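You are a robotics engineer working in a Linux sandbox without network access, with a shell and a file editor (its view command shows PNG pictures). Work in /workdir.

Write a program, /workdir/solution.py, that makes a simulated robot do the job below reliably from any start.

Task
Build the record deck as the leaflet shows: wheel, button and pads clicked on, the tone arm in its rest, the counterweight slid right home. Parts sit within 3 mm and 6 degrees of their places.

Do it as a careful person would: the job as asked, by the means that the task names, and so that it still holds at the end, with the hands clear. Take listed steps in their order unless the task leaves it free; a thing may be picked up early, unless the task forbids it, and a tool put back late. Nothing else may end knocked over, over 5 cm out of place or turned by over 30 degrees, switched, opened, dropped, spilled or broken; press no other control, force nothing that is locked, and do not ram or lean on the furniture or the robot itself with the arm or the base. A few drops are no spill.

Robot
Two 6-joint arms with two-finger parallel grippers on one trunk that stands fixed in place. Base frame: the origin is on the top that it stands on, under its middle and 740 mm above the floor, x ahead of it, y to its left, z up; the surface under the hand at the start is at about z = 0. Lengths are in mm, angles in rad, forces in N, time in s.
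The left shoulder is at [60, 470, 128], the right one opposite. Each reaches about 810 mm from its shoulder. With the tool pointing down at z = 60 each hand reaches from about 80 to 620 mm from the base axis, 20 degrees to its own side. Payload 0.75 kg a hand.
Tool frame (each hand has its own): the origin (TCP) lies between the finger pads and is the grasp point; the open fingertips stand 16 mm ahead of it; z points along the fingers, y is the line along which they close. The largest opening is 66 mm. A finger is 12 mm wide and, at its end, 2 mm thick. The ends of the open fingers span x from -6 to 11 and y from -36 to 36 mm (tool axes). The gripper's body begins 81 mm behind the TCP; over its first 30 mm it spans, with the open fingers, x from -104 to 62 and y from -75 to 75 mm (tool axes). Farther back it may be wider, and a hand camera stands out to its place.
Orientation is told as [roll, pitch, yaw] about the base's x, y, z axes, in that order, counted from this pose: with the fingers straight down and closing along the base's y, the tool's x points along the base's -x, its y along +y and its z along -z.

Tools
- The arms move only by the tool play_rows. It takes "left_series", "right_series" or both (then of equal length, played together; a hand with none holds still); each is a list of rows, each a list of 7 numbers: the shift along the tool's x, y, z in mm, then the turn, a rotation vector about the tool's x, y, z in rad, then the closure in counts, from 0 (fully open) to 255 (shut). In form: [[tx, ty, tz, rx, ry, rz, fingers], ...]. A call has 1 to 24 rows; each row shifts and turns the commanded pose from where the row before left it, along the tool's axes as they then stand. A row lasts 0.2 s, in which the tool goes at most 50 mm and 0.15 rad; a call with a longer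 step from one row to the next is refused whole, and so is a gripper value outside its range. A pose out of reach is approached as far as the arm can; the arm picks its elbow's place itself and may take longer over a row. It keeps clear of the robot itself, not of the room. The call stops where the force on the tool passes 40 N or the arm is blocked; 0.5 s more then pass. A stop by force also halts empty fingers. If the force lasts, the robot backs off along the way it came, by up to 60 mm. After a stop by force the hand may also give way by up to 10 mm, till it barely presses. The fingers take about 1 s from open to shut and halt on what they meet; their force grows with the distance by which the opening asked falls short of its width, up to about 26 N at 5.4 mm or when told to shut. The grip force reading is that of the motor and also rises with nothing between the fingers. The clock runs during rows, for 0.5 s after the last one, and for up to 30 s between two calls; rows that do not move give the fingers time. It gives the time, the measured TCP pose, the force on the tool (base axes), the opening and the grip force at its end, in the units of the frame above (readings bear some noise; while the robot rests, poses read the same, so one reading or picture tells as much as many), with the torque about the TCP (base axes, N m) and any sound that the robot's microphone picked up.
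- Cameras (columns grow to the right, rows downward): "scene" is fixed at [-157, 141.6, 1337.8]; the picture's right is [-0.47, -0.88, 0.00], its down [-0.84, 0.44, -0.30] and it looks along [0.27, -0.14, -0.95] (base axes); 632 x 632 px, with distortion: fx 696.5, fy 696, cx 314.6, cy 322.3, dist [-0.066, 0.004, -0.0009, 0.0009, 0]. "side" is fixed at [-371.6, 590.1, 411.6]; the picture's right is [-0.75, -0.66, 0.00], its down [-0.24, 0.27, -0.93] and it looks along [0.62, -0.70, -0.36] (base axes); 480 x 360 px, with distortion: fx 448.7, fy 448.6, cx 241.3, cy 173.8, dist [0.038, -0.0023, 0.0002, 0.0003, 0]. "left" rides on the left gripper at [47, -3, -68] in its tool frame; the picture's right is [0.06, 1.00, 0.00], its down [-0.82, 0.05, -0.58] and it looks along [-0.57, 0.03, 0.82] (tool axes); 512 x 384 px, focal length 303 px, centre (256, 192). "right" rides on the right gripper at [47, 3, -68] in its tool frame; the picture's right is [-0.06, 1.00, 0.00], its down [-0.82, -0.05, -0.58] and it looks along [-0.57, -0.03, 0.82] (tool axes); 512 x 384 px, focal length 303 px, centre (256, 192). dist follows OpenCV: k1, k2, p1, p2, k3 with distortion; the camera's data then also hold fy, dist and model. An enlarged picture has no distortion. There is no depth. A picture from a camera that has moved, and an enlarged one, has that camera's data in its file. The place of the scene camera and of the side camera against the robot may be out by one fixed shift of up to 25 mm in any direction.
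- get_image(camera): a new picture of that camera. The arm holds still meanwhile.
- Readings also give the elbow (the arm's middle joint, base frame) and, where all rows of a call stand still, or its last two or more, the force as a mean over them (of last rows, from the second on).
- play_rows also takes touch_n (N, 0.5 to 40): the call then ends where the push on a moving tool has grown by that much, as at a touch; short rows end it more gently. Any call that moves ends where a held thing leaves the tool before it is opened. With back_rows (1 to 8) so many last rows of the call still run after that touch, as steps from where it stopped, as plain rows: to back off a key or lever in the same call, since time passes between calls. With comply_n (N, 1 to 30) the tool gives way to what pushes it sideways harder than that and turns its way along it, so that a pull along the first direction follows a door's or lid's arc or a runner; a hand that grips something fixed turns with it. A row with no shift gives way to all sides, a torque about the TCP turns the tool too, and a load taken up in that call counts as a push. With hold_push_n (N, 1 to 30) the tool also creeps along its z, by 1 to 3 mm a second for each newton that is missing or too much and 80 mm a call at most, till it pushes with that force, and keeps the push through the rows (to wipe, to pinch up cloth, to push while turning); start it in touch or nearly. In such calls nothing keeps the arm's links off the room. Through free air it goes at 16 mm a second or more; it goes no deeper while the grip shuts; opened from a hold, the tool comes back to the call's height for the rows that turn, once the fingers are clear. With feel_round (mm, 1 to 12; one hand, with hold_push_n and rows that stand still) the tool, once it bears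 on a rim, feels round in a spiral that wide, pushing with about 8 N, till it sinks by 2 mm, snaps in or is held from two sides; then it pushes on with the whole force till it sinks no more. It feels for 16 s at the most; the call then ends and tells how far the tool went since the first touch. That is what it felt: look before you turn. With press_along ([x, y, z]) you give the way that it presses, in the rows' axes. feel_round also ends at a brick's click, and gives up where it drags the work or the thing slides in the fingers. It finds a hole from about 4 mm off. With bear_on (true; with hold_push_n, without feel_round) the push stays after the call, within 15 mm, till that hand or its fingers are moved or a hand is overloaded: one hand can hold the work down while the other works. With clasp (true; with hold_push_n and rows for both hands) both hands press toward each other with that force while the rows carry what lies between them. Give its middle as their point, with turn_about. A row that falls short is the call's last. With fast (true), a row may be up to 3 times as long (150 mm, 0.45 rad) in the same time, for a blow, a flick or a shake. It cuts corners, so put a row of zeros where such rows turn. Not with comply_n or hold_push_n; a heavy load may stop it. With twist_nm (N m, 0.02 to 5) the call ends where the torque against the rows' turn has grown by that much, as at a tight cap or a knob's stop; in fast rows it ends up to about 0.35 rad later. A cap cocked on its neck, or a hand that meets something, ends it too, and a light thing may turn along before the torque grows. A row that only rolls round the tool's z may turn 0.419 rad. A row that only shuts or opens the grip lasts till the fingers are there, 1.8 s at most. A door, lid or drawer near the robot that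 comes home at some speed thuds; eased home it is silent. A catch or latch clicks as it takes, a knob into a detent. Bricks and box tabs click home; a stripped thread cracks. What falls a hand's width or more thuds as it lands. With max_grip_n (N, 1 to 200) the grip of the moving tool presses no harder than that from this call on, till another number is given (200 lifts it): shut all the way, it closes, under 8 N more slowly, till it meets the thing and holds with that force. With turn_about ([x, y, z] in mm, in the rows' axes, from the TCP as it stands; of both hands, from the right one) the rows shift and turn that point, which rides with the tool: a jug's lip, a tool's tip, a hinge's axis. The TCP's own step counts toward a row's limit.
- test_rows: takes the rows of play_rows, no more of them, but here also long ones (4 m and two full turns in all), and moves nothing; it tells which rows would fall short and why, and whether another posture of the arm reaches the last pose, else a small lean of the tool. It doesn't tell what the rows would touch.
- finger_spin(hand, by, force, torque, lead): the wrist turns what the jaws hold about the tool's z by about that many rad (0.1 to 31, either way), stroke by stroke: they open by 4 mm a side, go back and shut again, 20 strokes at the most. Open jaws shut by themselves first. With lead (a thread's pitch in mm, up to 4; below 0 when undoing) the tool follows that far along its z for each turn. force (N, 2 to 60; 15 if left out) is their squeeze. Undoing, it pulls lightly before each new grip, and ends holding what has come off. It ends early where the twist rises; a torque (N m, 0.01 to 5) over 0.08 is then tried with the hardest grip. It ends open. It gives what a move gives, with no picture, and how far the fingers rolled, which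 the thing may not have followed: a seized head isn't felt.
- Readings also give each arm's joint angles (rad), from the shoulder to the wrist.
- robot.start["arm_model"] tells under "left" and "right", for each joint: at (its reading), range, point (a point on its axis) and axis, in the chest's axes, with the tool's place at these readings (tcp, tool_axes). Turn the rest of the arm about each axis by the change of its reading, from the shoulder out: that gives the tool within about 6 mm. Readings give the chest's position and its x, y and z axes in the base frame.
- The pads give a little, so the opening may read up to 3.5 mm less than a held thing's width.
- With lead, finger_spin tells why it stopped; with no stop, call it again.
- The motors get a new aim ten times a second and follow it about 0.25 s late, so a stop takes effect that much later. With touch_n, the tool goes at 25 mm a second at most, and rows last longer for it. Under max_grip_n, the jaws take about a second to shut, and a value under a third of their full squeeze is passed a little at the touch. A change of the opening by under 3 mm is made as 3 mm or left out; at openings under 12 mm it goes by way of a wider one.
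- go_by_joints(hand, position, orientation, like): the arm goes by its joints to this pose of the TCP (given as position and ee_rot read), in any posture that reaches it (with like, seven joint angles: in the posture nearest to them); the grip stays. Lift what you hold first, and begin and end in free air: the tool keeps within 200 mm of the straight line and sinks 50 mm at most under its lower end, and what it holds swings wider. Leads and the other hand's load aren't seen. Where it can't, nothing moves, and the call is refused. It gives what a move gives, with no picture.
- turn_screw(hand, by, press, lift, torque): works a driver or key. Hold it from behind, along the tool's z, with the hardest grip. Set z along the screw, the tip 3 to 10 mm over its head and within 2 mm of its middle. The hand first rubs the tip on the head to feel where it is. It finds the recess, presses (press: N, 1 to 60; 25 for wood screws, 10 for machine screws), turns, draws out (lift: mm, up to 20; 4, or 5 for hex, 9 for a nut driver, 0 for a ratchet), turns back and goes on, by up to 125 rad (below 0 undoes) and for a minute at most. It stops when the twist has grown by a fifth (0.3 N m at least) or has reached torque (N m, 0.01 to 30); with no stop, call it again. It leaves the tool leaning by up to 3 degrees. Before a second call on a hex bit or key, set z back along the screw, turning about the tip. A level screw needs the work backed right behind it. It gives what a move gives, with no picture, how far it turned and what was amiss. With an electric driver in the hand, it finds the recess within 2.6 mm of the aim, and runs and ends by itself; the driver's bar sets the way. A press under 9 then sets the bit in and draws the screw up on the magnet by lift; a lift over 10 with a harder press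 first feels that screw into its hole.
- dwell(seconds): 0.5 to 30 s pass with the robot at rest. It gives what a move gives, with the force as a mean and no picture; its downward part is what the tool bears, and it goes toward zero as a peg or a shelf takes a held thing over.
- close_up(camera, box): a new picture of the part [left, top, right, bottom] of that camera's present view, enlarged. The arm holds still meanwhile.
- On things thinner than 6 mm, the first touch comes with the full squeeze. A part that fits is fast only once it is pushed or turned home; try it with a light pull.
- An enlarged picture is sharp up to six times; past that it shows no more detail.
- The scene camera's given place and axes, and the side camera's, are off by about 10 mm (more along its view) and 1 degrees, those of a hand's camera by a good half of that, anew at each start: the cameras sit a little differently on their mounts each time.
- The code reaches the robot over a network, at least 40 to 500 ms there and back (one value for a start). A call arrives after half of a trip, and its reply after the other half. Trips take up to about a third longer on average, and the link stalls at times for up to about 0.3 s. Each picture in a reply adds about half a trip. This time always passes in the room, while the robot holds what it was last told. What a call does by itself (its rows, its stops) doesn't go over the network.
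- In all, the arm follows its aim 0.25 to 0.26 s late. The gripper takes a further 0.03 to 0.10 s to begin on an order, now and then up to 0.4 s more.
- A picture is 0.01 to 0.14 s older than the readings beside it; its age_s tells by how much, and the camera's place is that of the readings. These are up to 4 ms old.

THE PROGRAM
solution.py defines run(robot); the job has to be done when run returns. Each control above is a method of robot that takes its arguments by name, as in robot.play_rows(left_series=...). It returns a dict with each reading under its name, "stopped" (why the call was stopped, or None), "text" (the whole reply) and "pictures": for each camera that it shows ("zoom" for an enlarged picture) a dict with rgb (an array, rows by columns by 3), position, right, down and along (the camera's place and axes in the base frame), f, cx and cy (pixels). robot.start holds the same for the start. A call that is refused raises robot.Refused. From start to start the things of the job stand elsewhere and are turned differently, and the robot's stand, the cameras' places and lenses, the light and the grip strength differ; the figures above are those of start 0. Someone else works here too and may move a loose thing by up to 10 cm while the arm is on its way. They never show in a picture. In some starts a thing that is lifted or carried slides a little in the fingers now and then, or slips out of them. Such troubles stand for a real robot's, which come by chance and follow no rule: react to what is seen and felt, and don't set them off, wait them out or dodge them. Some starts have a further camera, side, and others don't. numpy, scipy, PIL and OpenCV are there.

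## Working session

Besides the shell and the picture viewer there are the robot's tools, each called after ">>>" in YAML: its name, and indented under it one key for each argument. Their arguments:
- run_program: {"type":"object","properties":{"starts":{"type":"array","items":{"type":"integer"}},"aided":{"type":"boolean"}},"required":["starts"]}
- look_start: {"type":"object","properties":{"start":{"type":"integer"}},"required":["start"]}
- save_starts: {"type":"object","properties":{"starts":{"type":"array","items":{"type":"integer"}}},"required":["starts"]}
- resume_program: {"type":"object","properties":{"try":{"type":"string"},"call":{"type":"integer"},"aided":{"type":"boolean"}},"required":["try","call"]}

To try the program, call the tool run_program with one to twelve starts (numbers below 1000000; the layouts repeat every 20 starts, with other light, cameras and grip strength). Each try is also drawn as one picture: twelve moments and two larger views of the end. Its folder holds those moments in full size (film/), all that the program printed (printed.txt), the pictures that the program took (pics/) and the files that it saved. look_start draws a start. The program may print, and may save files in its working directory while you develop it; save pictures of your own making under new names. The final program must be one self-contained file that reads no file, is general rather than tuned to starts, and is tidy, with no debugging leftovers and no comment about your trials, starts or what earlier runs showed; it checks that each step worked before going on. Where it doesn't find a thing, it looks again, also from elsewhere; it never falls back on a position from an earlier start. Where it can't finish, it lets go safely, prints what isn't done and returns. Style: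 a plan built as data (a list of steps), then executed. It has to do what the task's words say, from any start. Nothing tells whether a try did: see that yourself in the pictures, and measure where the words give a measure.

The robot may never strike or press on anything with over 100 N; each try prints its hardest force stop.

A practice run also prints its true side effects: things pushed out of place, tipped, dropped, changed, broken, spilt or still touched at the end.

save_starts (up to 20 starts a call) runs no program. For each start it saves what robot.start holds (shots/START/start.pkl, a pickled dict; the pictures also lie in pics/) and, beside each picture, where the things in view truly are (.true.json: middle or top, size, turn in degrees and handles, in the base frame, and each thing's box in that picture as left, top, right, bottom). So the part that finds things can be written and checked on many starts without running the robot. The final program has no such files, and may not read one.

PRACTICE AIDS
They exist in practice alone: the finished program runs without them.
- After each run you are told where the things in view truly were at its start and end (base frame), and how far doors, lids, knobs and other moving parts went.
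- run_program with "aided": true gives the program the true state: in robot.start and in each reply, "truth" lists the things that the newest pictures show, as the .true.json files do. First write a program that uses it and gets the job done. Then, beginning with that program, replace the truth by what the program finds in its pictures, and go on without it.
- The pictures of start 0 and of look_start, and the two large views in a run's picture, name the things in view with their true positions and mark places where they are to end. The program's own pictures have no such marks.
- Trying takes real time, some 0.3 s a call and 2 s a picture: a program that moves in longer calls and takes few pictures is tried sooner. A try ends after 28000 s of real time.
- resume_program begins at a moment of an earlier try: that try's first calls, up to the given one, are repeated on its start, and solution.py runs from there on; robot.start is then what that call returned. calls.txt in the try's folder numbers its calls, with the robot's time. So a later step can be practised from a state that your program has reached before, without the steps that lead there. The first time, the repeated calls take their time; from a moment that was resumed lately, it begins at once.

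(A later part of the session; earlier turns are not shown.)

```bash
cd /workdir; cat build.sh; wc -l src/*; cat dev/cfg.json
```

```text
#!/bin/bash
# usage: build.sh [extra files...]  -> solution.py
cd /workdir
python3 - "$@" <<'PY'
import glob,sys
parts=[open(f).read().rstrip('\n') for f in sorted(glob.glob('src/*.py'))+sys.argv[1:]]
open('solution.py','w').write('\n\n\n'.join(parts)+'\n')
PY
python3 -m py_compile solution.py && wc -l solution.py
    10 src/00_head.py
    78 src/10_geometry.py
   152 src/20_shapes.py
   246 src/30_views.py
    85 src/40_kinematics.py
   113 src/50_parts.py
   111 src/55_bench.py
   323 src/60_hand.py
    80 src/65_calibration.py
   205 src/70_grasps.py
   223 src/72_search.py
    23 src/75_plan.py
    99 src/80_shop.py
   141 src/82_survey.py
   406 src/85_work.py
    26 src/90_run.py
  2321 total
{"pkl":1,"attempts":6}
```

```bash
cd /workdir; cat src/00_head* src/10_geometry* src/40_kinematics* src/50_parts*
```

```text
import collections
import contextlib
import functools
import itertools
import math
import re

import cv2
import numpy as np
from scipy.spatial.transform import Rotation
# ---------------------------------------------------------------- geometry

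X, Y, Z = np.eye(3)
DEG = math.pi / 180


def unit(v):
    v = np.asarray(v, float)
    return v / (np.linalg.norm(v, axis=-1, keepdims=True) + 1e-12)


def norm(v):
    return float(np.linalg.norm(v))


def turn(vector):
    """The rotation matrix of a rotation vector."""
    return cv2.Rodrigues(np.asarray(vector, float))[0]


def turn_of(rotation):
    return Rotation.from_matrix(rotation[:3, :3]).as_rotvec()


def angle_between(a, b):
    return math.acos(float(np.clip(unit(a) @ unit(b), -1, 1)))


def swing(a, b):
    """The shortest rotation that takes direction a to direction b."""
    axis = np.cross(a, b)
    if norm(axis) < 1e-9:
        axis = np.cross(a, X if abs(unit(a)[0]) < 0.9 else Y)
    return turn(unit(axis) * angle_between(a, b))


def ramp(values, low, high):
    return np.clip((values - low) / (high - low), 0, 1)


def wrap(angle, period=2 * math.pi):
    return (angle + period / 2) % period - period / 2


def pose(position=(0, 0, 0), rotation=None):
    T = np.eye(4)
    T[:3, 3] = position
    if rotation is not None:
        T[:3, :3] = rotation
    return T


def inv(T):
    return pose(-T[:3, :3].T @ T[:3, 3], T[:3, :3].T)


def apply(T, points):
    return np.asarray(points, float) @ T[:3, :3].T + T[:3, 3]


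def shifted(T, shift):
    return pose(T[:3, 3] + shift, T[:3, :3])


def nudged(T, step, about=None):
    """T shifted by step[:3] and turned by step[3:] about a point, all in the outer frame."""
    about = T[:3, 3] if about is None else about
    R = turn(step[3:])
    return pose(about + step[:3] + R @ (T[:3, 3] - about), R @ T[:3, :3])


def difference(A, B):
    """The step that nudges B onto A."""
    return np.r_[A[:3, 3] - B[:3, 3], turn_of(A[:3, :3] @ B[:3, :3].T)]


def heading(T):
    return math.atan2(T[1, 0], T[0, 0])
# ---------------------------------------------------------------- the arms' kinematics

SHOULDER = {"left": np.array([60.0, 470, 128]), "right": np.array([60.0, -470, 128])}
JOINT_AXES = (Z, Y, Y, Z, Y, Z)
LINKS = np.array([[0, 0, 0], [59.5, 0, 300], [0, 0, 200], [0, 0, 100], [0, 0, 105], [0, 0, 94.9]])
JOINT_RANGE = np.array([[-175, 175], [-104, 70], [2, 178], [-175, 175], [-105, 126], [-175, 175]]) * DEG
TOOL_DOWN = np.diag([-1.0, 1.0, -1.0])
LINK_WEIGHTS = np.array([0, 0.8, 0.33, 0.4, 0.12, 0.55]) * 9.81e-3
LINK_MIDDLES = np.array([0, 0.7, 0.5, 0.5, 0.5, -0.3])
SAG = np.array([0, 0.21, 0.11, 0.95, 0.47, 0]) * DEG
FRICTION = np.array([0.17, 0.55, 0.48, 0.17, 0.27, 0.22]) * DEG
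FRICTION_UNDER_LOAD = np.array([0, 0.09, 0, 0, 0, 0]) * DEG
STIFFNESS = np.array([3, 3.5, 7, 1.35, 2.5, 1.25]) / DEG


def chain(hand, q):
    """The six joints' places and axes, and the tool's pose."""
    p, R, places, axes = SHOULDER[hand], np.eye(3), [], []
    for angle, axis, link in zip(q, JOINT_AXES, LINKS):
        places.append(p)
        axes.append(R @ axis)
        R = R @ turn(axis * angle)
        p = p + R @ link
    return np.array(places), np.array(axes), pose(p, R)


def jacobian(hand, q):
    places, axes, T = chain(hand, q)
    return np.c_[np.cross(axes, T[:3, 3] - places), axes].T


def postures(hand, T):
    """The elbow-up joint angles (two wrist flips) that put the tool at T; none if out of reach."""
    wrist = T[:3, 3] - T[:3, 2] * LINKS[4:, 2].sum() - SHOULDER[hand]
    upper, fore, bend = norm(LINKS[1]), LINKS[2:4, 2].sum(), math.atan2(LINKS[1, 0], LINKS[1, 2])
    cosine = (wrist @ wrist - upper ** 2 - fore ** 2) / (2 * upper * fore)
    if abs(cosine) > 0.995:
        return []
    elbow = math.acos(cosine)
    waist = math.atan2(wrist[1], wrist[0])
    shoulder = (math.atan2(math.hypot(wrist[0], wrist[1]), wrist[2]) - bend
                - math.atan2(fore * math.sin(elbow), upper + fore * cosine))
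    M = (turn(Z * waist) @ turn(Y * (shoulder + elbow + bend))).T @ T[:3, :3]
    roll, pitch = math.atan2(M[1, 2], M[0, 2]), math.acos(float(np.clip(M[2, 2], -1, 1)))
    spin = math.atan2(M[2, 1], -M[2, 0])
    return [np.array([waist, shoulder, elbow + bend, wrap(roll + flip), math.cos(flip) * pitch, wrap(spin + flip)])
            for flip in (0, math.pi)]


def joint_room(q):
    """The least distance of any joint from its end."""
    return float(np.minimum(q - JOINT_RANGE[:, 0], JOINT_RANGE[:, 1] - q).min())


def told_pose(reply, hand):
    return pose(reply[hand + "_position"], Rotation.from_euler("xyz", reply[hand + "_ee_rot"]).as_matrix() @ TOOL_DOWN)


def joint_signs(hand):
    return np.array([-1, 1, 1, -1, 1, -1]) if hand == "left" else np.ones(6)


def told_joints(reply, hand):
    return np.delete(np.array(reply[hand + "_joint angles"], float), 2) * joint_signs(hand)


def joints_at(hand, T, near):
    """The joint angles for T that lie nearest to some others (those themselves if T is out of reach)."""
    return min(postures(hand, T) or [near], key=lambda q: norm(q - near))


def slack_band(hand, q):
    """The middle and the half width of the band in which a joint's aim can lie without moving it."""
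    places, axes, T = chain(hand, q)
    middles = places + (np.vstack([places[1:], T[:3, 3]]) - places) * LINK_MIDDLES[:, None]
    levers = np.array([LINK_WEIGHTS[j:] @ (middles[j:] - places[j]) for j in range(6)])
    torques = axes[:, 1] * levers[:, 0] - axes[:, 0] * levers[:, 1]
    return -SAG * torques, FRICTION + FRICTION_UNDER_LOAD * abs(torques)


def steering(levers, axis):
    """Two light joints that steer a point across an axis, and the least lever that they have."""
    across = levers[:3] - np.outer(axis, axis @ levers[:3])
    pairs = [(pair, np.linalg.svd(across[:, pair], compute_uv=False)[-1]) for pair in ([3, 4], [0, 4], [0, 3])]
    return pairs[0] if pairs[0][1] > 85 else max(pairs, key=lambda pair: pair[1])
# ---------------------------------------------------------------- the kit and the gripper

RED, BRASS, BLACK, GREY, CREAM, STEEL = range(6)


def turned(*sections, start=0.0, low=0.0, high=0.0, **more):
    """A stack of cylinders, each given as (radius, top z), with chamfers at its low and high end."""
    profile = []
    for radius, top in sections:
        profile += [(radius, start), (radius, top)]
        start = top
    if low:
        r, z = profile[0]
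        profile[:1] = [(r - low, z), (r, z + low)]
    if high:
        r, z = profile[-1]
        profile[-1:] = [(r, z - high), (r - high, z)]
    return Lathe(profile, **more)


def ring(radius, x, y):
    return Lathe([(radius, 0)] * 2, place=pose((x, y, 0)))


def pad_shape(width):
    """A rubber pad, squashed to a width."""
    return Shape(turned((11, 12.1), high=1.5, rims=[(3.2, 0)], place=np.diag([1, min(1, width / 22), 1, 1]), paint=RED))


BEARING_AT, PILLAR_AT, REST_AT = (0, 35), (45, -95), (-35, -95)
WHEEL_AT, BUTTON_AT = (71.6, 106.7), (-79.15, -56)
DECK_HEIGHT = 38.0
THIRDS = [pose(rotation=turn(Z * k * 120 * DEG)) for k in range(3)]

PLINTH = Shape(block((-100, -135, -22), (100, 135, 0)),
               ring(8.5, *BEARING_AT), ring(6.1, *PILLAR_AT), ring(5.14, *REST_AT),
               *[turned((9, 2.6), (3, 14), high=1.2, place=pose((*at, 0))) for at in (WHEEL_AT, BUTTON_AT)])
BEARING = Shape(turned((7.9, 22), (12, 31), low=0.8, rims=[(5.35, 31), (4.2, 29.8), (4.2, 0)], bore=4.1, paint=BRASS))
SPINDLE = Shape(turned((4, 31), (10, 39), (3.5, 73), low=0.8, high=1.7, paint=STEEL))
WHEEL = Shape(turned((7, 16), rims=[(3.2, 0)], paint=BRASS), turned((11.5, 30), start=16, high=0.8, paint=BLACK))
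BUTTON = Shape(turned((13, 17), high=1.5, rims=[(3.2, 0)], paint=CREAM))
PLATTER = Shape(turned((88, 13.8), rims=[(76.7, 0), (76.7, 13.8)], bore=76.65, paint=STEEL),
                turned((17, 14), rims=[(3.6, 14)], bore=3.55, paint=STEEL),
                *[block((14, -7.5, 0), (77.5, 7.5, 13.8), place=third, paint=STEEL) for third in THIRDS],
                *[turned((3, 21), start=13.8, high=1, place=third @ pose((56, 0, 0))) for third in THIRDS])
PAD = pad_shape(22)
REST = Shape(turned((5, 21), (8, 56), low=0.8, paint=GREY), block((-4, -8.5, 56), (4, 8.5, 63.6), paint=GREY),
             block((-4, -8.5, 63.6), (4, -5, 72), paint=GREY), block((-4, 5, 63.6), (4, 8.5, 72), paint=GREY))
PILLAR = Shape(turned((5.9, 22), (12, 28), (9, 60), low=1, paint=BLACK), turned((3, 72), start=60, high=1.5))
TONE_ARM = Shape(turned((11, 20), high=1.5, paint=STEEL),
                 turned((4, 34), start=9, place=pose((0, 0, 8), swing(Z, X)), paint=STEEL),
                 turned((3.5, 116), start=9, place=pose((0, 0, 8), swing(Z, -X)), paint=STEEL),
                 block((-142, -7.8, 8), (-114.2, 7.8, 12), paint=BLACK), block((-140, -5, -3), (-122, 5, 8)))
WEIGHT = Shape(turned((11.4, 12), rims=[(5.2, 0), (4.2, 1), (5.2, 12), (4.2, 11)], bore=4.1, paint=BRASS))

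BOARD = block((-140, -110, 0), (140, 110, 8))
LEFT_BOARD = Shape(BOARD, turned((15, 20), start=8, place=pose((40, 0, 0))))
RIGHT_BOARD = Shape(BOARD, *[turned((r, top), start=8, rims=[(r - 5.3, top)], bore=r - 5.4, place=pose((x, 75, 0)))
                             for x, r, top in ((-100, 14, 18), (-35, 10, 24), (30, 12, 22), (95, 11, 22))],
                    turned((8, 22), start=8, place=pose((60, -65, 0))), block((-25, -75, 8), (-15, -55, 26)),
                    *[block((-25, y, 26), (-15, y + 5, 33)) for y in (-75, -60)],
                    *[block((63, y - 2, 8), (87, y + 2, 11)) for y in (17, -7)])
TABLE = Shape(block((-100, -545, -1), (650, 545, 0)))
POST = Shape(turned((52, 15), (34, 600)))
ARM_BASE = Shape(turned((105, 25), (78, 175)))


class Ramp(Prism):
    """A prism that rises along x; its pieces are slices, so that a relief shows the slope."""

    def pieces(self):
        front, back = self.corners[[0, 1, 4, 5]], self.corners[[2, 3, 6, 7]]
        cuts = np.linspace(front, back, 33)
        return (np.vstack(pair) for pair in zip(cuts, cuts[1:]))


LEAFLET = Shape(Ramp([(x, y, z + lift) for lift in (-3, 0) for x, z in ((-97, 5), (87, 265)) for y in (-210, 210)]),
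                block((-97, -210, 0), (97, 210, 2)))


class FingerEnd(Prism):
    """The last stretch of a finger, whose upper border is no edge."""

    def outline(self, eye, step):
        points, tangents = super().outline(eye, step)
        real = points[:, 2] > self.corners[0, 2] + 0.1
        return points[real], tangents[real]


def finger_pair(kind, opening, upper, lower):
    """Two mirrored prisms between sections given as (z, inner x from, to, inner y, outer x from, to, outer y)."""
    return [kind([(x, side * (opening / 2 + y), z) for z, x0, x1, inner, u0, u1, outer in (upper, lower)
                  for x, y in ((x0, inner), (u0, outer), (x1, inner), (u1, outer))]) for side in (-1, 1)]


FINGER_TIP = (14.8, -1.5, 8.9, 0, -1.5, 8.9, 0.5)
FINGER_WAIST = (-8, -10.5, 16, 2.6, -9, 13.6, 10.3)
FINGER_ROOT = (-52, -29, 30, 6, -25, 26, 28)


def finger_ends(opening):
    return Shape(*finger_pair(FingerEnd, opening, FINGER_WAIST, FINGER_TIP))


@functools.lru_cache(64)
def fingers(opening):
    return Shape(*finger_pair(Prism, opening, FINGER_WAIST, FINGER_TIP),
                 *finger_pair(Prism, opening, FINGER_ROOT, FINGER_WAIST))


PALM_BOXES = np.array([[(-29, -75, -100), (29, 75, -56)], [(-104, -22, -138), (-25, 22, -92)],
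                       [(25, -12, -93), (65, 12, -68)], [(-28, -35, -215), (28, 35, -100)]])
PALM = Shape(*[block(low, high) for low, high in PALM_BOXES])
```

```bash
cd /workdir; cat src/55_bench* src/60_hand*
```

```text
# ---------------------------------------------------------------- what stands on the bench

class Thing:
    def __init__(self, name, shape, T):
        self.name, self.shape, self.T = name, shape, T

    @property
    def corners(self):
        return apply(self.T, self.shape.corners)


def around(points, margin):
    return (np.reshape(points, (-1, 1, 3)) + margin * np.vstack([np.eye(3), -np.eye(3)])).reshape(-1, 3)


def hidden_by(things):
    """A test of which points these things hide from an eye."""
    def hidden(points, eye):
        found = np.zeros(len(points), bool)
        rays = unit(eye - points)
        for thing in things:
            corners = thing.corners
            middle, radius = corners.mean(axis=0), norm(np.ptp(corners, axis=0)) / 2
            ahead = ((middle - points) * rays).sum(axis=1)
            near = (np.linalg.norm(np.cross(middle - points, rays), axis=1) < radius) & (ahead > -radius) & ~found
            if near.any():
                starts = points + rays * np.maximum(ahead - radius, 0)[:, None]
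                found[near] = thing.shape.hides(apply(inv(thing.T), starts[near]), apply(inv(thing.T), eye),
                                                max(1, radius / 45))
        return found
    return hidden


class Relief:
    """How high things stand over each square millimetre of the table, widened by some margins."""

    CORNER, SIZE = np.array([-150, -750]), np.array([950, 1500])
    MARGINS = (2, 4, 7, 11, 18)

    def __init__(self, things):
        pieces = [apply(t.T, corners) for t in things for solid in t.shape.solids for corners in solid.pieces()]
        height = np.zeros(self.SIZE[::-1], np.uint16)
        for corners in sorted(pieces, key=lambda c: c[:, 2].max()):
            hull = cv2.convexHull(np.round(corners[:, :2] - self.CORNER).astype(np.int32))
            cv2.fillConvexPoly(height, hull, max(0, round(corners[:, 2].max())))
        self.maps = {m: cv2.dilate(height, cv2.getStructuringElement(cv2.MORPH_ELLIPSE, (2 * m + 1, 2 * m + 1)))
                     for m in self.MARGINS}

    def floor(self):
        """The height of what is broad enough to lie on."""
        return cv2.erode(cv2.morphologyEx(self.maps[2], cv2.MORPH_OPEN, np.ones((41, 41))), np.ones((9, 9)))

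    def under(self, points, margin):
        x, y = (points[:, :2] - self.CORNER + 0.5).astype(int).T
        return (self.maps[margin] if margin else self.floor).take(y * self.SIZE[0] + x, mode="clip").astype(float)

    def gap(self, points, margin):
        """The least height of some points over what lies within a margin of them."""
        return float((points[:, 2] - self.under(points, margin)).min())

    def room(self, points, gap=1.0):
        """The widest margin that the points keep."""
        kept = 0
        for margin in self.MARGINS:
            if self.gap(points, margin) < gap:
                break
            kept = margin
        return kept


class Bench(dict):
    """The things on the table by their names, and the steps by which some are seated on others."""

    def __init__(self):
        super().__init__()
        self.seated = {}

    def add(self, name, shape, T):
        self[name] = Thing(name, shape, T)

    def others(self, *things):
        return [thing for thing in self.values() if thing not in things]

    def relief(self, *without, beside=()):
        return Relief([*self.others(*without), *beside])

    def home(self, name):
        """Where a seated thing belongs."""
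        return self[self.seated[name].onto].T @ self.seated[name].seat

    def place(self, name, T):
        """Notes where a thing is; what is seated on it goes along."""
        change, self[name].T = T @ inv(self[name].T), T
        for step in self.seated.values():
            if step.onto == name:
                self.place(step.part, change @ self[step.part].T)


@functools.lru_cache(None)
def gripper_points(opening):
    ends, roots = fingers(opening).solids[:2], fingers(opening).solids[2:]
    palm = [points + 3 * normals for points, normals in (solid.skin(12) for solid in PALM.solids)]
    return np.vstack([s.skin(3.5)[0] for s in ends] + [s.skin(9)[0] for s in roots] + palm)


def link_points(hand, q):
    """Points round the forearm and the wrist."""
    places = chain(hand, q)[0]
    line = np.vstack([np.linspace(places[2], places[4], 12), np.linspace(places[4], places[5], 5)[:2]])
    return (line[:, None] + 36 * np.array([X, -X, Y, -Y, -Z])).reshape(-1, 3)
# ---------------------------------------------------------------- one arm with its gripper and camera

# What an arm's readings don't tell: six joint offsets, a step of the camera's mount, a step of the arm's base.
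FLAW_SPREAD = np.r_[np.array([0.5, 0.4, 0.4, 2, 2, 2]) * DEG, 6, 6, 6, np.full(3, 0.6 * DEG),
                    5, 4, 1.5, np.array([0.3, 0.4, 0.1]) * DEG]
FULL_OPENING = 66.0
SHAKE = 1.3
OVER_PARTS = 100
LEVELS = (0, 70, OVER_PARTS, 130, 170, 220, 290)
DRAWN_IN = np.array([-22, 100, 0, 102, 0]) * DEG


class Setback(Exception):
    """Something went otherwise than planned."""


def closure_for(opening):
    return int(np.clip(round(255 * (1 - opening / FULL_OPENING)), 0, 255))


class Hand:
    """Poses are true ones, in the base frame, unless they are called told (as the motors read them)."""

    def __init__(self, robot, name):
        self.robot, self.name = robot, name
        self.flaws = np.zeros(len(FLAW_SPREAD))
        self.note(robot.start)
        self.told_mount = inv(self.told) @ View(robot.start["pictures"][name]).told
        self.aim, self.closure, self.trim = self.told, 0, np.zeros(6)
        self.load, self.load_pose, self.heard_click = None, None, False

    def note(self, reply):
        self.reply = reply
        self.told = told_pose(reply, self.name)
        self.q = joints_at(self.name, self.told, told_joints(reply, self.name))
        self.opening = reply[self.name + "_gripper_width"]
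        return reply

    def tool_at(self, q, flaws=None):
        flaws = self.flaws if flaws is None else flaws
        return nudged(chain(self.name, q + flaws[:6])[2], flaws[12:], SHOULDER[self.name])

    def mount(self, flaws=None):
        return self.told_mount @ nudged(np.eye(4), (self.flaws if flaws is None else flaws)[6:12])

    @property
    def tool(self):
        return self.tool_at(self.q)

    @property
    def held(self):
        """The pose of the load."""
        return self.tool @ self.load_pose

    def postures(self, T):
        """The joint readings at which the tool truly is at T."""
        base = nudged(np.eye(4), self.flaws[12:], SHOULDER[self.name])
        return [q - self.flaws[:6] for q in postures(self.name, inv(base) @ T)]

    def joints_for(self, T, near):
        return min(self.postures(T) or [near], key=lambda q: norm(q - near))

    def posture(self, T, near=None):
        """A sound posture for T (if given, close to another), or None."""
        sound = [q for q in self.postures(T) if joint_room(q) > 4 * DEG and abs(q[4]) > 10 * DEG and q[2] > 24 * DEG
                 and (near is None or (abs(q - near).max() < 50 * DEG and q[4] * near[4] > 0))]
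        return min(sound, key=lambda q: abs(q[3]) + 0.4 * abs(q[5]), default=None)

    def body(self, opening=None):
        """Points on the gripper and on what it holds, in the tool's frame."""
        points = gripper_points(round(self.opening if opening is None else opening))
        return points if self.load is None else np.vstack([points, apply(self.load_pose, self.load.shape.corners)])

    def as_things(self, q):
        """The gripper and the arm's links in a posture, with room round them."""
        places = chain(self.name, q)[0][[1, 2, 4, 5]]
        links = [block((-55, -55, -30), (55, 55, norm(end - start)), place=pose(start, swing(Z, end - start)))
                 for start, end in zip(places, places[1:])]
        gripper = Shape(*fingers(0).solids, *[block(low - 20, high + 20) for low, high in PALM_BOXES])
        return [Thing("gripper", gripper, self.tool_at(q)), Thing("arm", Shape(*links), np.eye(4))]

    def raised(self, q, level):
        """A posture like q in which the hand is above a level, drawn in if the arm would be too short."""
        T = self.tool_at(q)
        rise = level - apply(T, self.body())[:, 2].min()
        inward = unit((SHOULDER[self.name] - chain(self.name, q)[0][4]) * (1, 1, 0))
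        for draw in (0, 0.2, -0.2, 0.4, 0.7, -0.5, 1.0):
            higher = q if rise < 1 else self.posture(shifted(T, rise * (Z + draw * inward)), q)
            if higher is not None:
                return higher
        return None

    def is_clear(self, start, end, relief, margin, gap):
        """Whether the joints' straight way between two postures keeps clear of things."""
        body = self.body()
        return all(relief.gap(np.vstack([apply(self.tool_at(q), body), link_points(self.name, q)]), margin) > gap
                   for q in np.linspace(start, end, 2 + int(abs(end - start).max() / (2 * DEG))))

    def exits(self, q, relief, gap):
        """The postures to which the hand can rise from q, by their levels."""
        raised = {level: self.raised(q, level) for level in LEVELS}
        return {level: up for level, up in raised.items() if up is not None and self.is_clear(q, up, relief, 2, gap)}

    def route(self, goal, relief):
        """Postures that lead over everything from above the hand to above a goal, with the arm drawn in if need be."""
        ups, overs = self.exits(self.q, relief, -4), self.exits(goal, relief, 0)
        first, last = (np.r_[q[0], DRAWN_IN] for q in (self.q, goal))
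        is_far = norm(self.tool_at(goal)[:2, 3] - self.tool[:2, 3]) > 100
        for margin in (18, 7, 2):
            is_free = functools.partial(self.is_clear, relief=relief, margin=margin, gap=22)
            for level in sorted(LEVELS, key=lambda level: is_far and level < OVER_PARTS):
                if level in ups and level in overs and is_free(ups[level], overs[level]):
                    return [ups[level], overs[level]]
            up = next((q for q in ups.values() if is_free(q, first)), None)
            over = next((q for q in overs.values() if is_free(last, q)), None)
            if up is not None and over is not None and is_free(first, last):
                return [up, first, last, over]
        raise Setback(f"the {self.name} arm has no clear way")

    def transit(self, goal, relief):
        """Goes to a posture: straight up, over everything by the joints, and straight down."""
        up, *onward = self.route(goal, relief)
        if up is not self.q:
            self.move((self.tool_at(up), 120))
        for q in onward:
            self.travel(q)
        if onward[-1] is not goal:
            self.move((self.tool_at(goal), 100))

    def travel(self, q):
        """Goes by the joints to these readings, by halves where the robot finds the way too roundabout."""
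        middle, half = slack_band(self.name, q)
        ahead = q + middle + half * np.clip((q - self.q) / FRICTION, -1, 1)
        aim = chain(self.name, ahead)[2]
        try:
            reply = self.robot.go_by_joints(
                hand=self.name, position=aim[:3, 3].tolist(),
                orientation=Rotation.from_matrix(aim[:3, :3] @ TOOL_DOWN).as_euler("xyz").tolist(),
                like=np.insert(ahead * joint_signs(self.name), 2, 0).tolist())
        except self.robot.Refused as why:
            if abs(q - self.q).max() < 20 * DEG:
                raise Setback(f"the {self.name} arm won't go there ({why})")
            self.travel((self.q + q) / 2)
            self.travel(q)
        else:
            self.arrive(reply, aim)

    def anchor(self):
        """Tells the arm to stay where it is, whatever it was aiming at."""
        self.travel(self.q)

    def play(self, aims, **options):
        """Plays rows through some aims for the joints."""
        rows, ends = [], [self.aim]
        for aim in aims:
            way = difference(chain(self.name, aim)[2], ends[-1])
            start, count = ends[-1], 1 + int(max(norm(way[:3]) / 48, norm(way[3:]) / 0.14))
            for k in range(count):
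                step = inv(ends[-1]) @ nudged(start, way * (k + 1) / count)
                shift, spin = step[:3, 3].round(1), turn_of(step).round(4)
                rows.append([*shift.tolist(), *spin.tolist(), self.closure])
                ends.append(ends[-1] @ pose(shift, turn(spin)))
        for first in range(0, len(rows), 24):
            reply = self.robot.play_rows(**{self.name + "_series": rows[first:first + 24]}, **options)
            self.arrive(reply, ends[min(first + 24, len(rows))])

    def arrive(self, reply, aim):
        self.note(reply)
        self.aim = self.told if reply["stopped"] else aim
        self.heard_click |= bool(re.search("heard.*(snap|click)", reply["text"]))
        if reply["stopped"] or "out of reach" in reply["text"]:
            raise Setback(reply["stopped"] or f"the {self.name} arm fell short")

    def move(self, *legs, loose=(), **options):
        """Goes straight from pose to pose; each leg is (pose, speed in mm a second).

        Each joint is led by what its friction will hold back, but the loose ones are shaken
        instead, so that they give way to the least push.
        """
        start, path = self.tool, [self.q]
        for end, speed in legs:
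            way = difference(end, start)
            count = 1 + int(max(norm(way[:3]) / (0.2 * speed), norm(way[3:]) / 0.12))
            for k in range(count):
                path.append(self.joints_for(nudged(start, way * (k + 1) / count), path[-1]))
            start = end
        aims = []
        for k in [*range(1, len(path)), len(path) - 1]:
            middle, half = slack_band(self.name, path[k])
            ways = np.clip((path[min(k + 1, len(path) - 1)] - path[max(k - 2, 0)]) / (0.25 * FRICTION), -1, 1)
            ways[list(loose)] = SHAKE * (-1) ** len(aims)
            aims.append(path[k] + middle + self.trim + half * ways)
        self.play(aims + [path[-1] + middle + self.trim], **options)

    def levers(self, point):
        """How a point that rides with the tool moves, and how the tool turns, with each joint."""
        J = jacobian(self.name, self.q)
        return np.vstack([J[:3] + np.cross(J[3:].T, point - self.tool[:3, 3]).T, J[3:]])

    def light_joints(self, axis):
        return steering(jacobian(self.name, self.q), axis)[0]

    def ease(self, change, loose, rows=6, bend=0.0):
        """Changes the posture by a little while the loose joints are shaken free of their friction."""
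        middle, half = slack_band(self.name, self.q)
        change = change * min(1.0, 3 * DEG / (abs(change).max() + 1e-9))
        ways, rest = np.sign(change), self.q + middle + self.trim + bend
        aims = []
        for k in range(rows):
            ways[loose] = SHAKE * (-1) ** k
            aims.append(rest + change * min(1, (k + 1) / (rows - 3)) + half * ways)
        self.play(aims + [rest + change])

    def bend_for(self, force, point):
        """How far the joints' aims have to lead for the tool to put a force on a point."""
        return 1e-3 * (force @ self.levers(point)[:3]) / STIFFNESS

    def stiffen(self, force):
        """Takes up the joints' slack, so that the fingertips stand still against a push."""
        middle, half = slack_band(self.name, self.q)
        self.play([self.q + middle + np.clip(self.bend_for(force, self.tool[:3, 3]), -0.8 * half, 0.8 * half)])

    def correction(self, rider, goal, with_turn, driving=True):
        """The change of a few joints that takes a frame riding with the tool to a goal: two light ones steer it,
        one may drive it along the goal's z axis, and the last may turn it about that axis."""
        light, now = self.light_joints(goal[:3, 2]), self.tool @ rider
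        to_goal = np.kron(np.eye(2), goal[:3, :3].T)
        levers, way = to_goal @ self.levers(now[:3, 3]), to_goal @ difference(goal, now)
        drive = min((j for j in range(5) if j not in light),
                    key=lambda j: norm(np.linalg.solve(levers[:3, [*light, j]] + 1e-6 * np.eye(3), Z)))
        joints, rows = light + [drive] * driving + [5] * with_turn, [0, 1] + [2] * driving + [5] * with_turn
        change = np.zeros(6)
        change[joints] = np.linalg.solve(levers[np.ix_(rows, joints)], way[rows])
        return change, light + [5] * with_turn

    def miss(self, rider, goal):
        """Where a frame riding with the tool stands against a goal, in the goal's axes."""
        return difference(inv(goal) @ self.tool @ rider, np.eye(4))

    def settle(self, rider, goal, with_turn=False):
        """Lines a riding frame up with a goal's z axis, and learns by how much the light joints fall short."""
        for _ in range(6):
            change, light = self.correction(rider, goal, with_turn, driving=False)
            wanted = self.q + change
            self.ease(change, light)
            self.trim[light] = np.clip(self.trim + 0.6 * (wanted - self.q), -DEG, DEG)[light]
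            miss = self.miss(rider, goal)
            if norm(miss[:2]) < 0.4 and not (with_turn and abs(miss[5]) > 0.3 * DEG):
                return

    def drive(self, rider, goal, most, with_turn=False):
        """Drives a riding frame down a goal's z axis in short strokes, pressing harder while it lags.

        Ends at the goal, at a click, or where the most force gets it no farther; gives the way that is left.
        """
        force, stroke = 0.0, 3.0
        left = self.miss(rider, goal)[2]
        while left > 0.3 and not self.heard_click:
            stroke = min(stroke, left + 1)
            try:
                self.ease(*self.correction(rider, goal @ pose((left - stroke) * Z), with_turn),
                          bend=self.bend_for(-force * goal[:3, 2], (self.tool @ rider)[:3, 3]))
            except Setback as why:
                if "force" not in str(why):
                    raise
                break
            gained, left = left - self.miss(rider, goal)[2], self.miss(rider, goal)[2]
            if gained < 0.5 and force >= most:
                break
            lag = 1 - gained / stroke
            force = float(np.clip(force + (5 * lag if lag > 0.3 or lag < 0 else 0), 0, most))
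            stroke = 3.0 if lag > 0.3 or force else 6.0
        return left

    def set_opening(self, opening, **options):
        self.closure = closure_for(opening)
        self.play([self.q + slack_band(self.name, self.q)[0] + self.trim], **options)

    def viewpoint(self, point, yaw, lean, distance):
        """The tool's pose at which the camera looks at a point; yaw counts from the arm's own direction."""
        x, y, _ = point - SHOULDER[self.name]
        R = turn(Z * (math.atan2(y, x) + yaw)) @ turn(-Y * lean) @ TOOL_DOWN
        return pose(point - R @ apply(self.mount(), distance * Z), R)

    def view_of(self, picture):
        view = View(picture)
        view.q = joints_at(self.name, view.told @ inv(self.told_mount), self.q)
        return self.orient(view)

    def orient(self, view):
        """Sets a view's camera, and marks the fingers in it, by the flaws as they are now known."""
        view.tool = self.tool_at(view.q)
        view.camera = view.tool @ self.mount()
        view.covered[:] = 0
        view.cover(fingers(self.opening), view.tool)
        return view

    def outlook(self):
        """A view in the tool's frame that marks what the fingers and the load hide from the camera."""
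        view = View(self.robot.start["pictures"][self.name], self.mount())
        view.cover(fingers(self.opening), np.eye(4))
        if self.load:
            view.cover(self.load.shape, self.load_pose)
        return view

    def look(self, points=None):
        """The camera's whole picture, or an enlarged one of the part that holds some points."""
        if points is None:
            return self.view_of(self.robot.get_image(camera=self.name)["pictures"][self.name])
        whole = self.outlook()
        box = whole.box_round(whole.pixels(apply(inv(self.tool), points)))
        return self.view_of(self.robot.close_up(camera=self.name, box=box)["pictures"]["zoom"])

    def mosaic(self):
        """A top view, pieced together from enlarged quarters of the camera's picture."""
        size = self.outlook().size
        boxes = [np.round(np.r_[corner * size, (corner + 0.55) * size]).astype(int).tolist()
                 for corner in np.array([(0, 0), (0.45, 0), (0, 0.45), (0.45, 0.45)])]
        tiles = [self.view_of(self.robot.close_up(camera=self.name, box=box)["pictures"]["zoom"]) for box in boxes]
        eye = tiles[0].eye
        rim = np.vstack([tile.on_level(tile.size * [(0, 0), (0, 1), (1, 0), (1, 1)], 0) for tile in tiles])[:, :2]
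        return top_view(tiles, np.maximum(rim.min(axis=0), eye[:2] - eye[2]), np.minimum(rim.max(axis=0), eye[:2] + eye[2]),
                        500 / eye[2])
```

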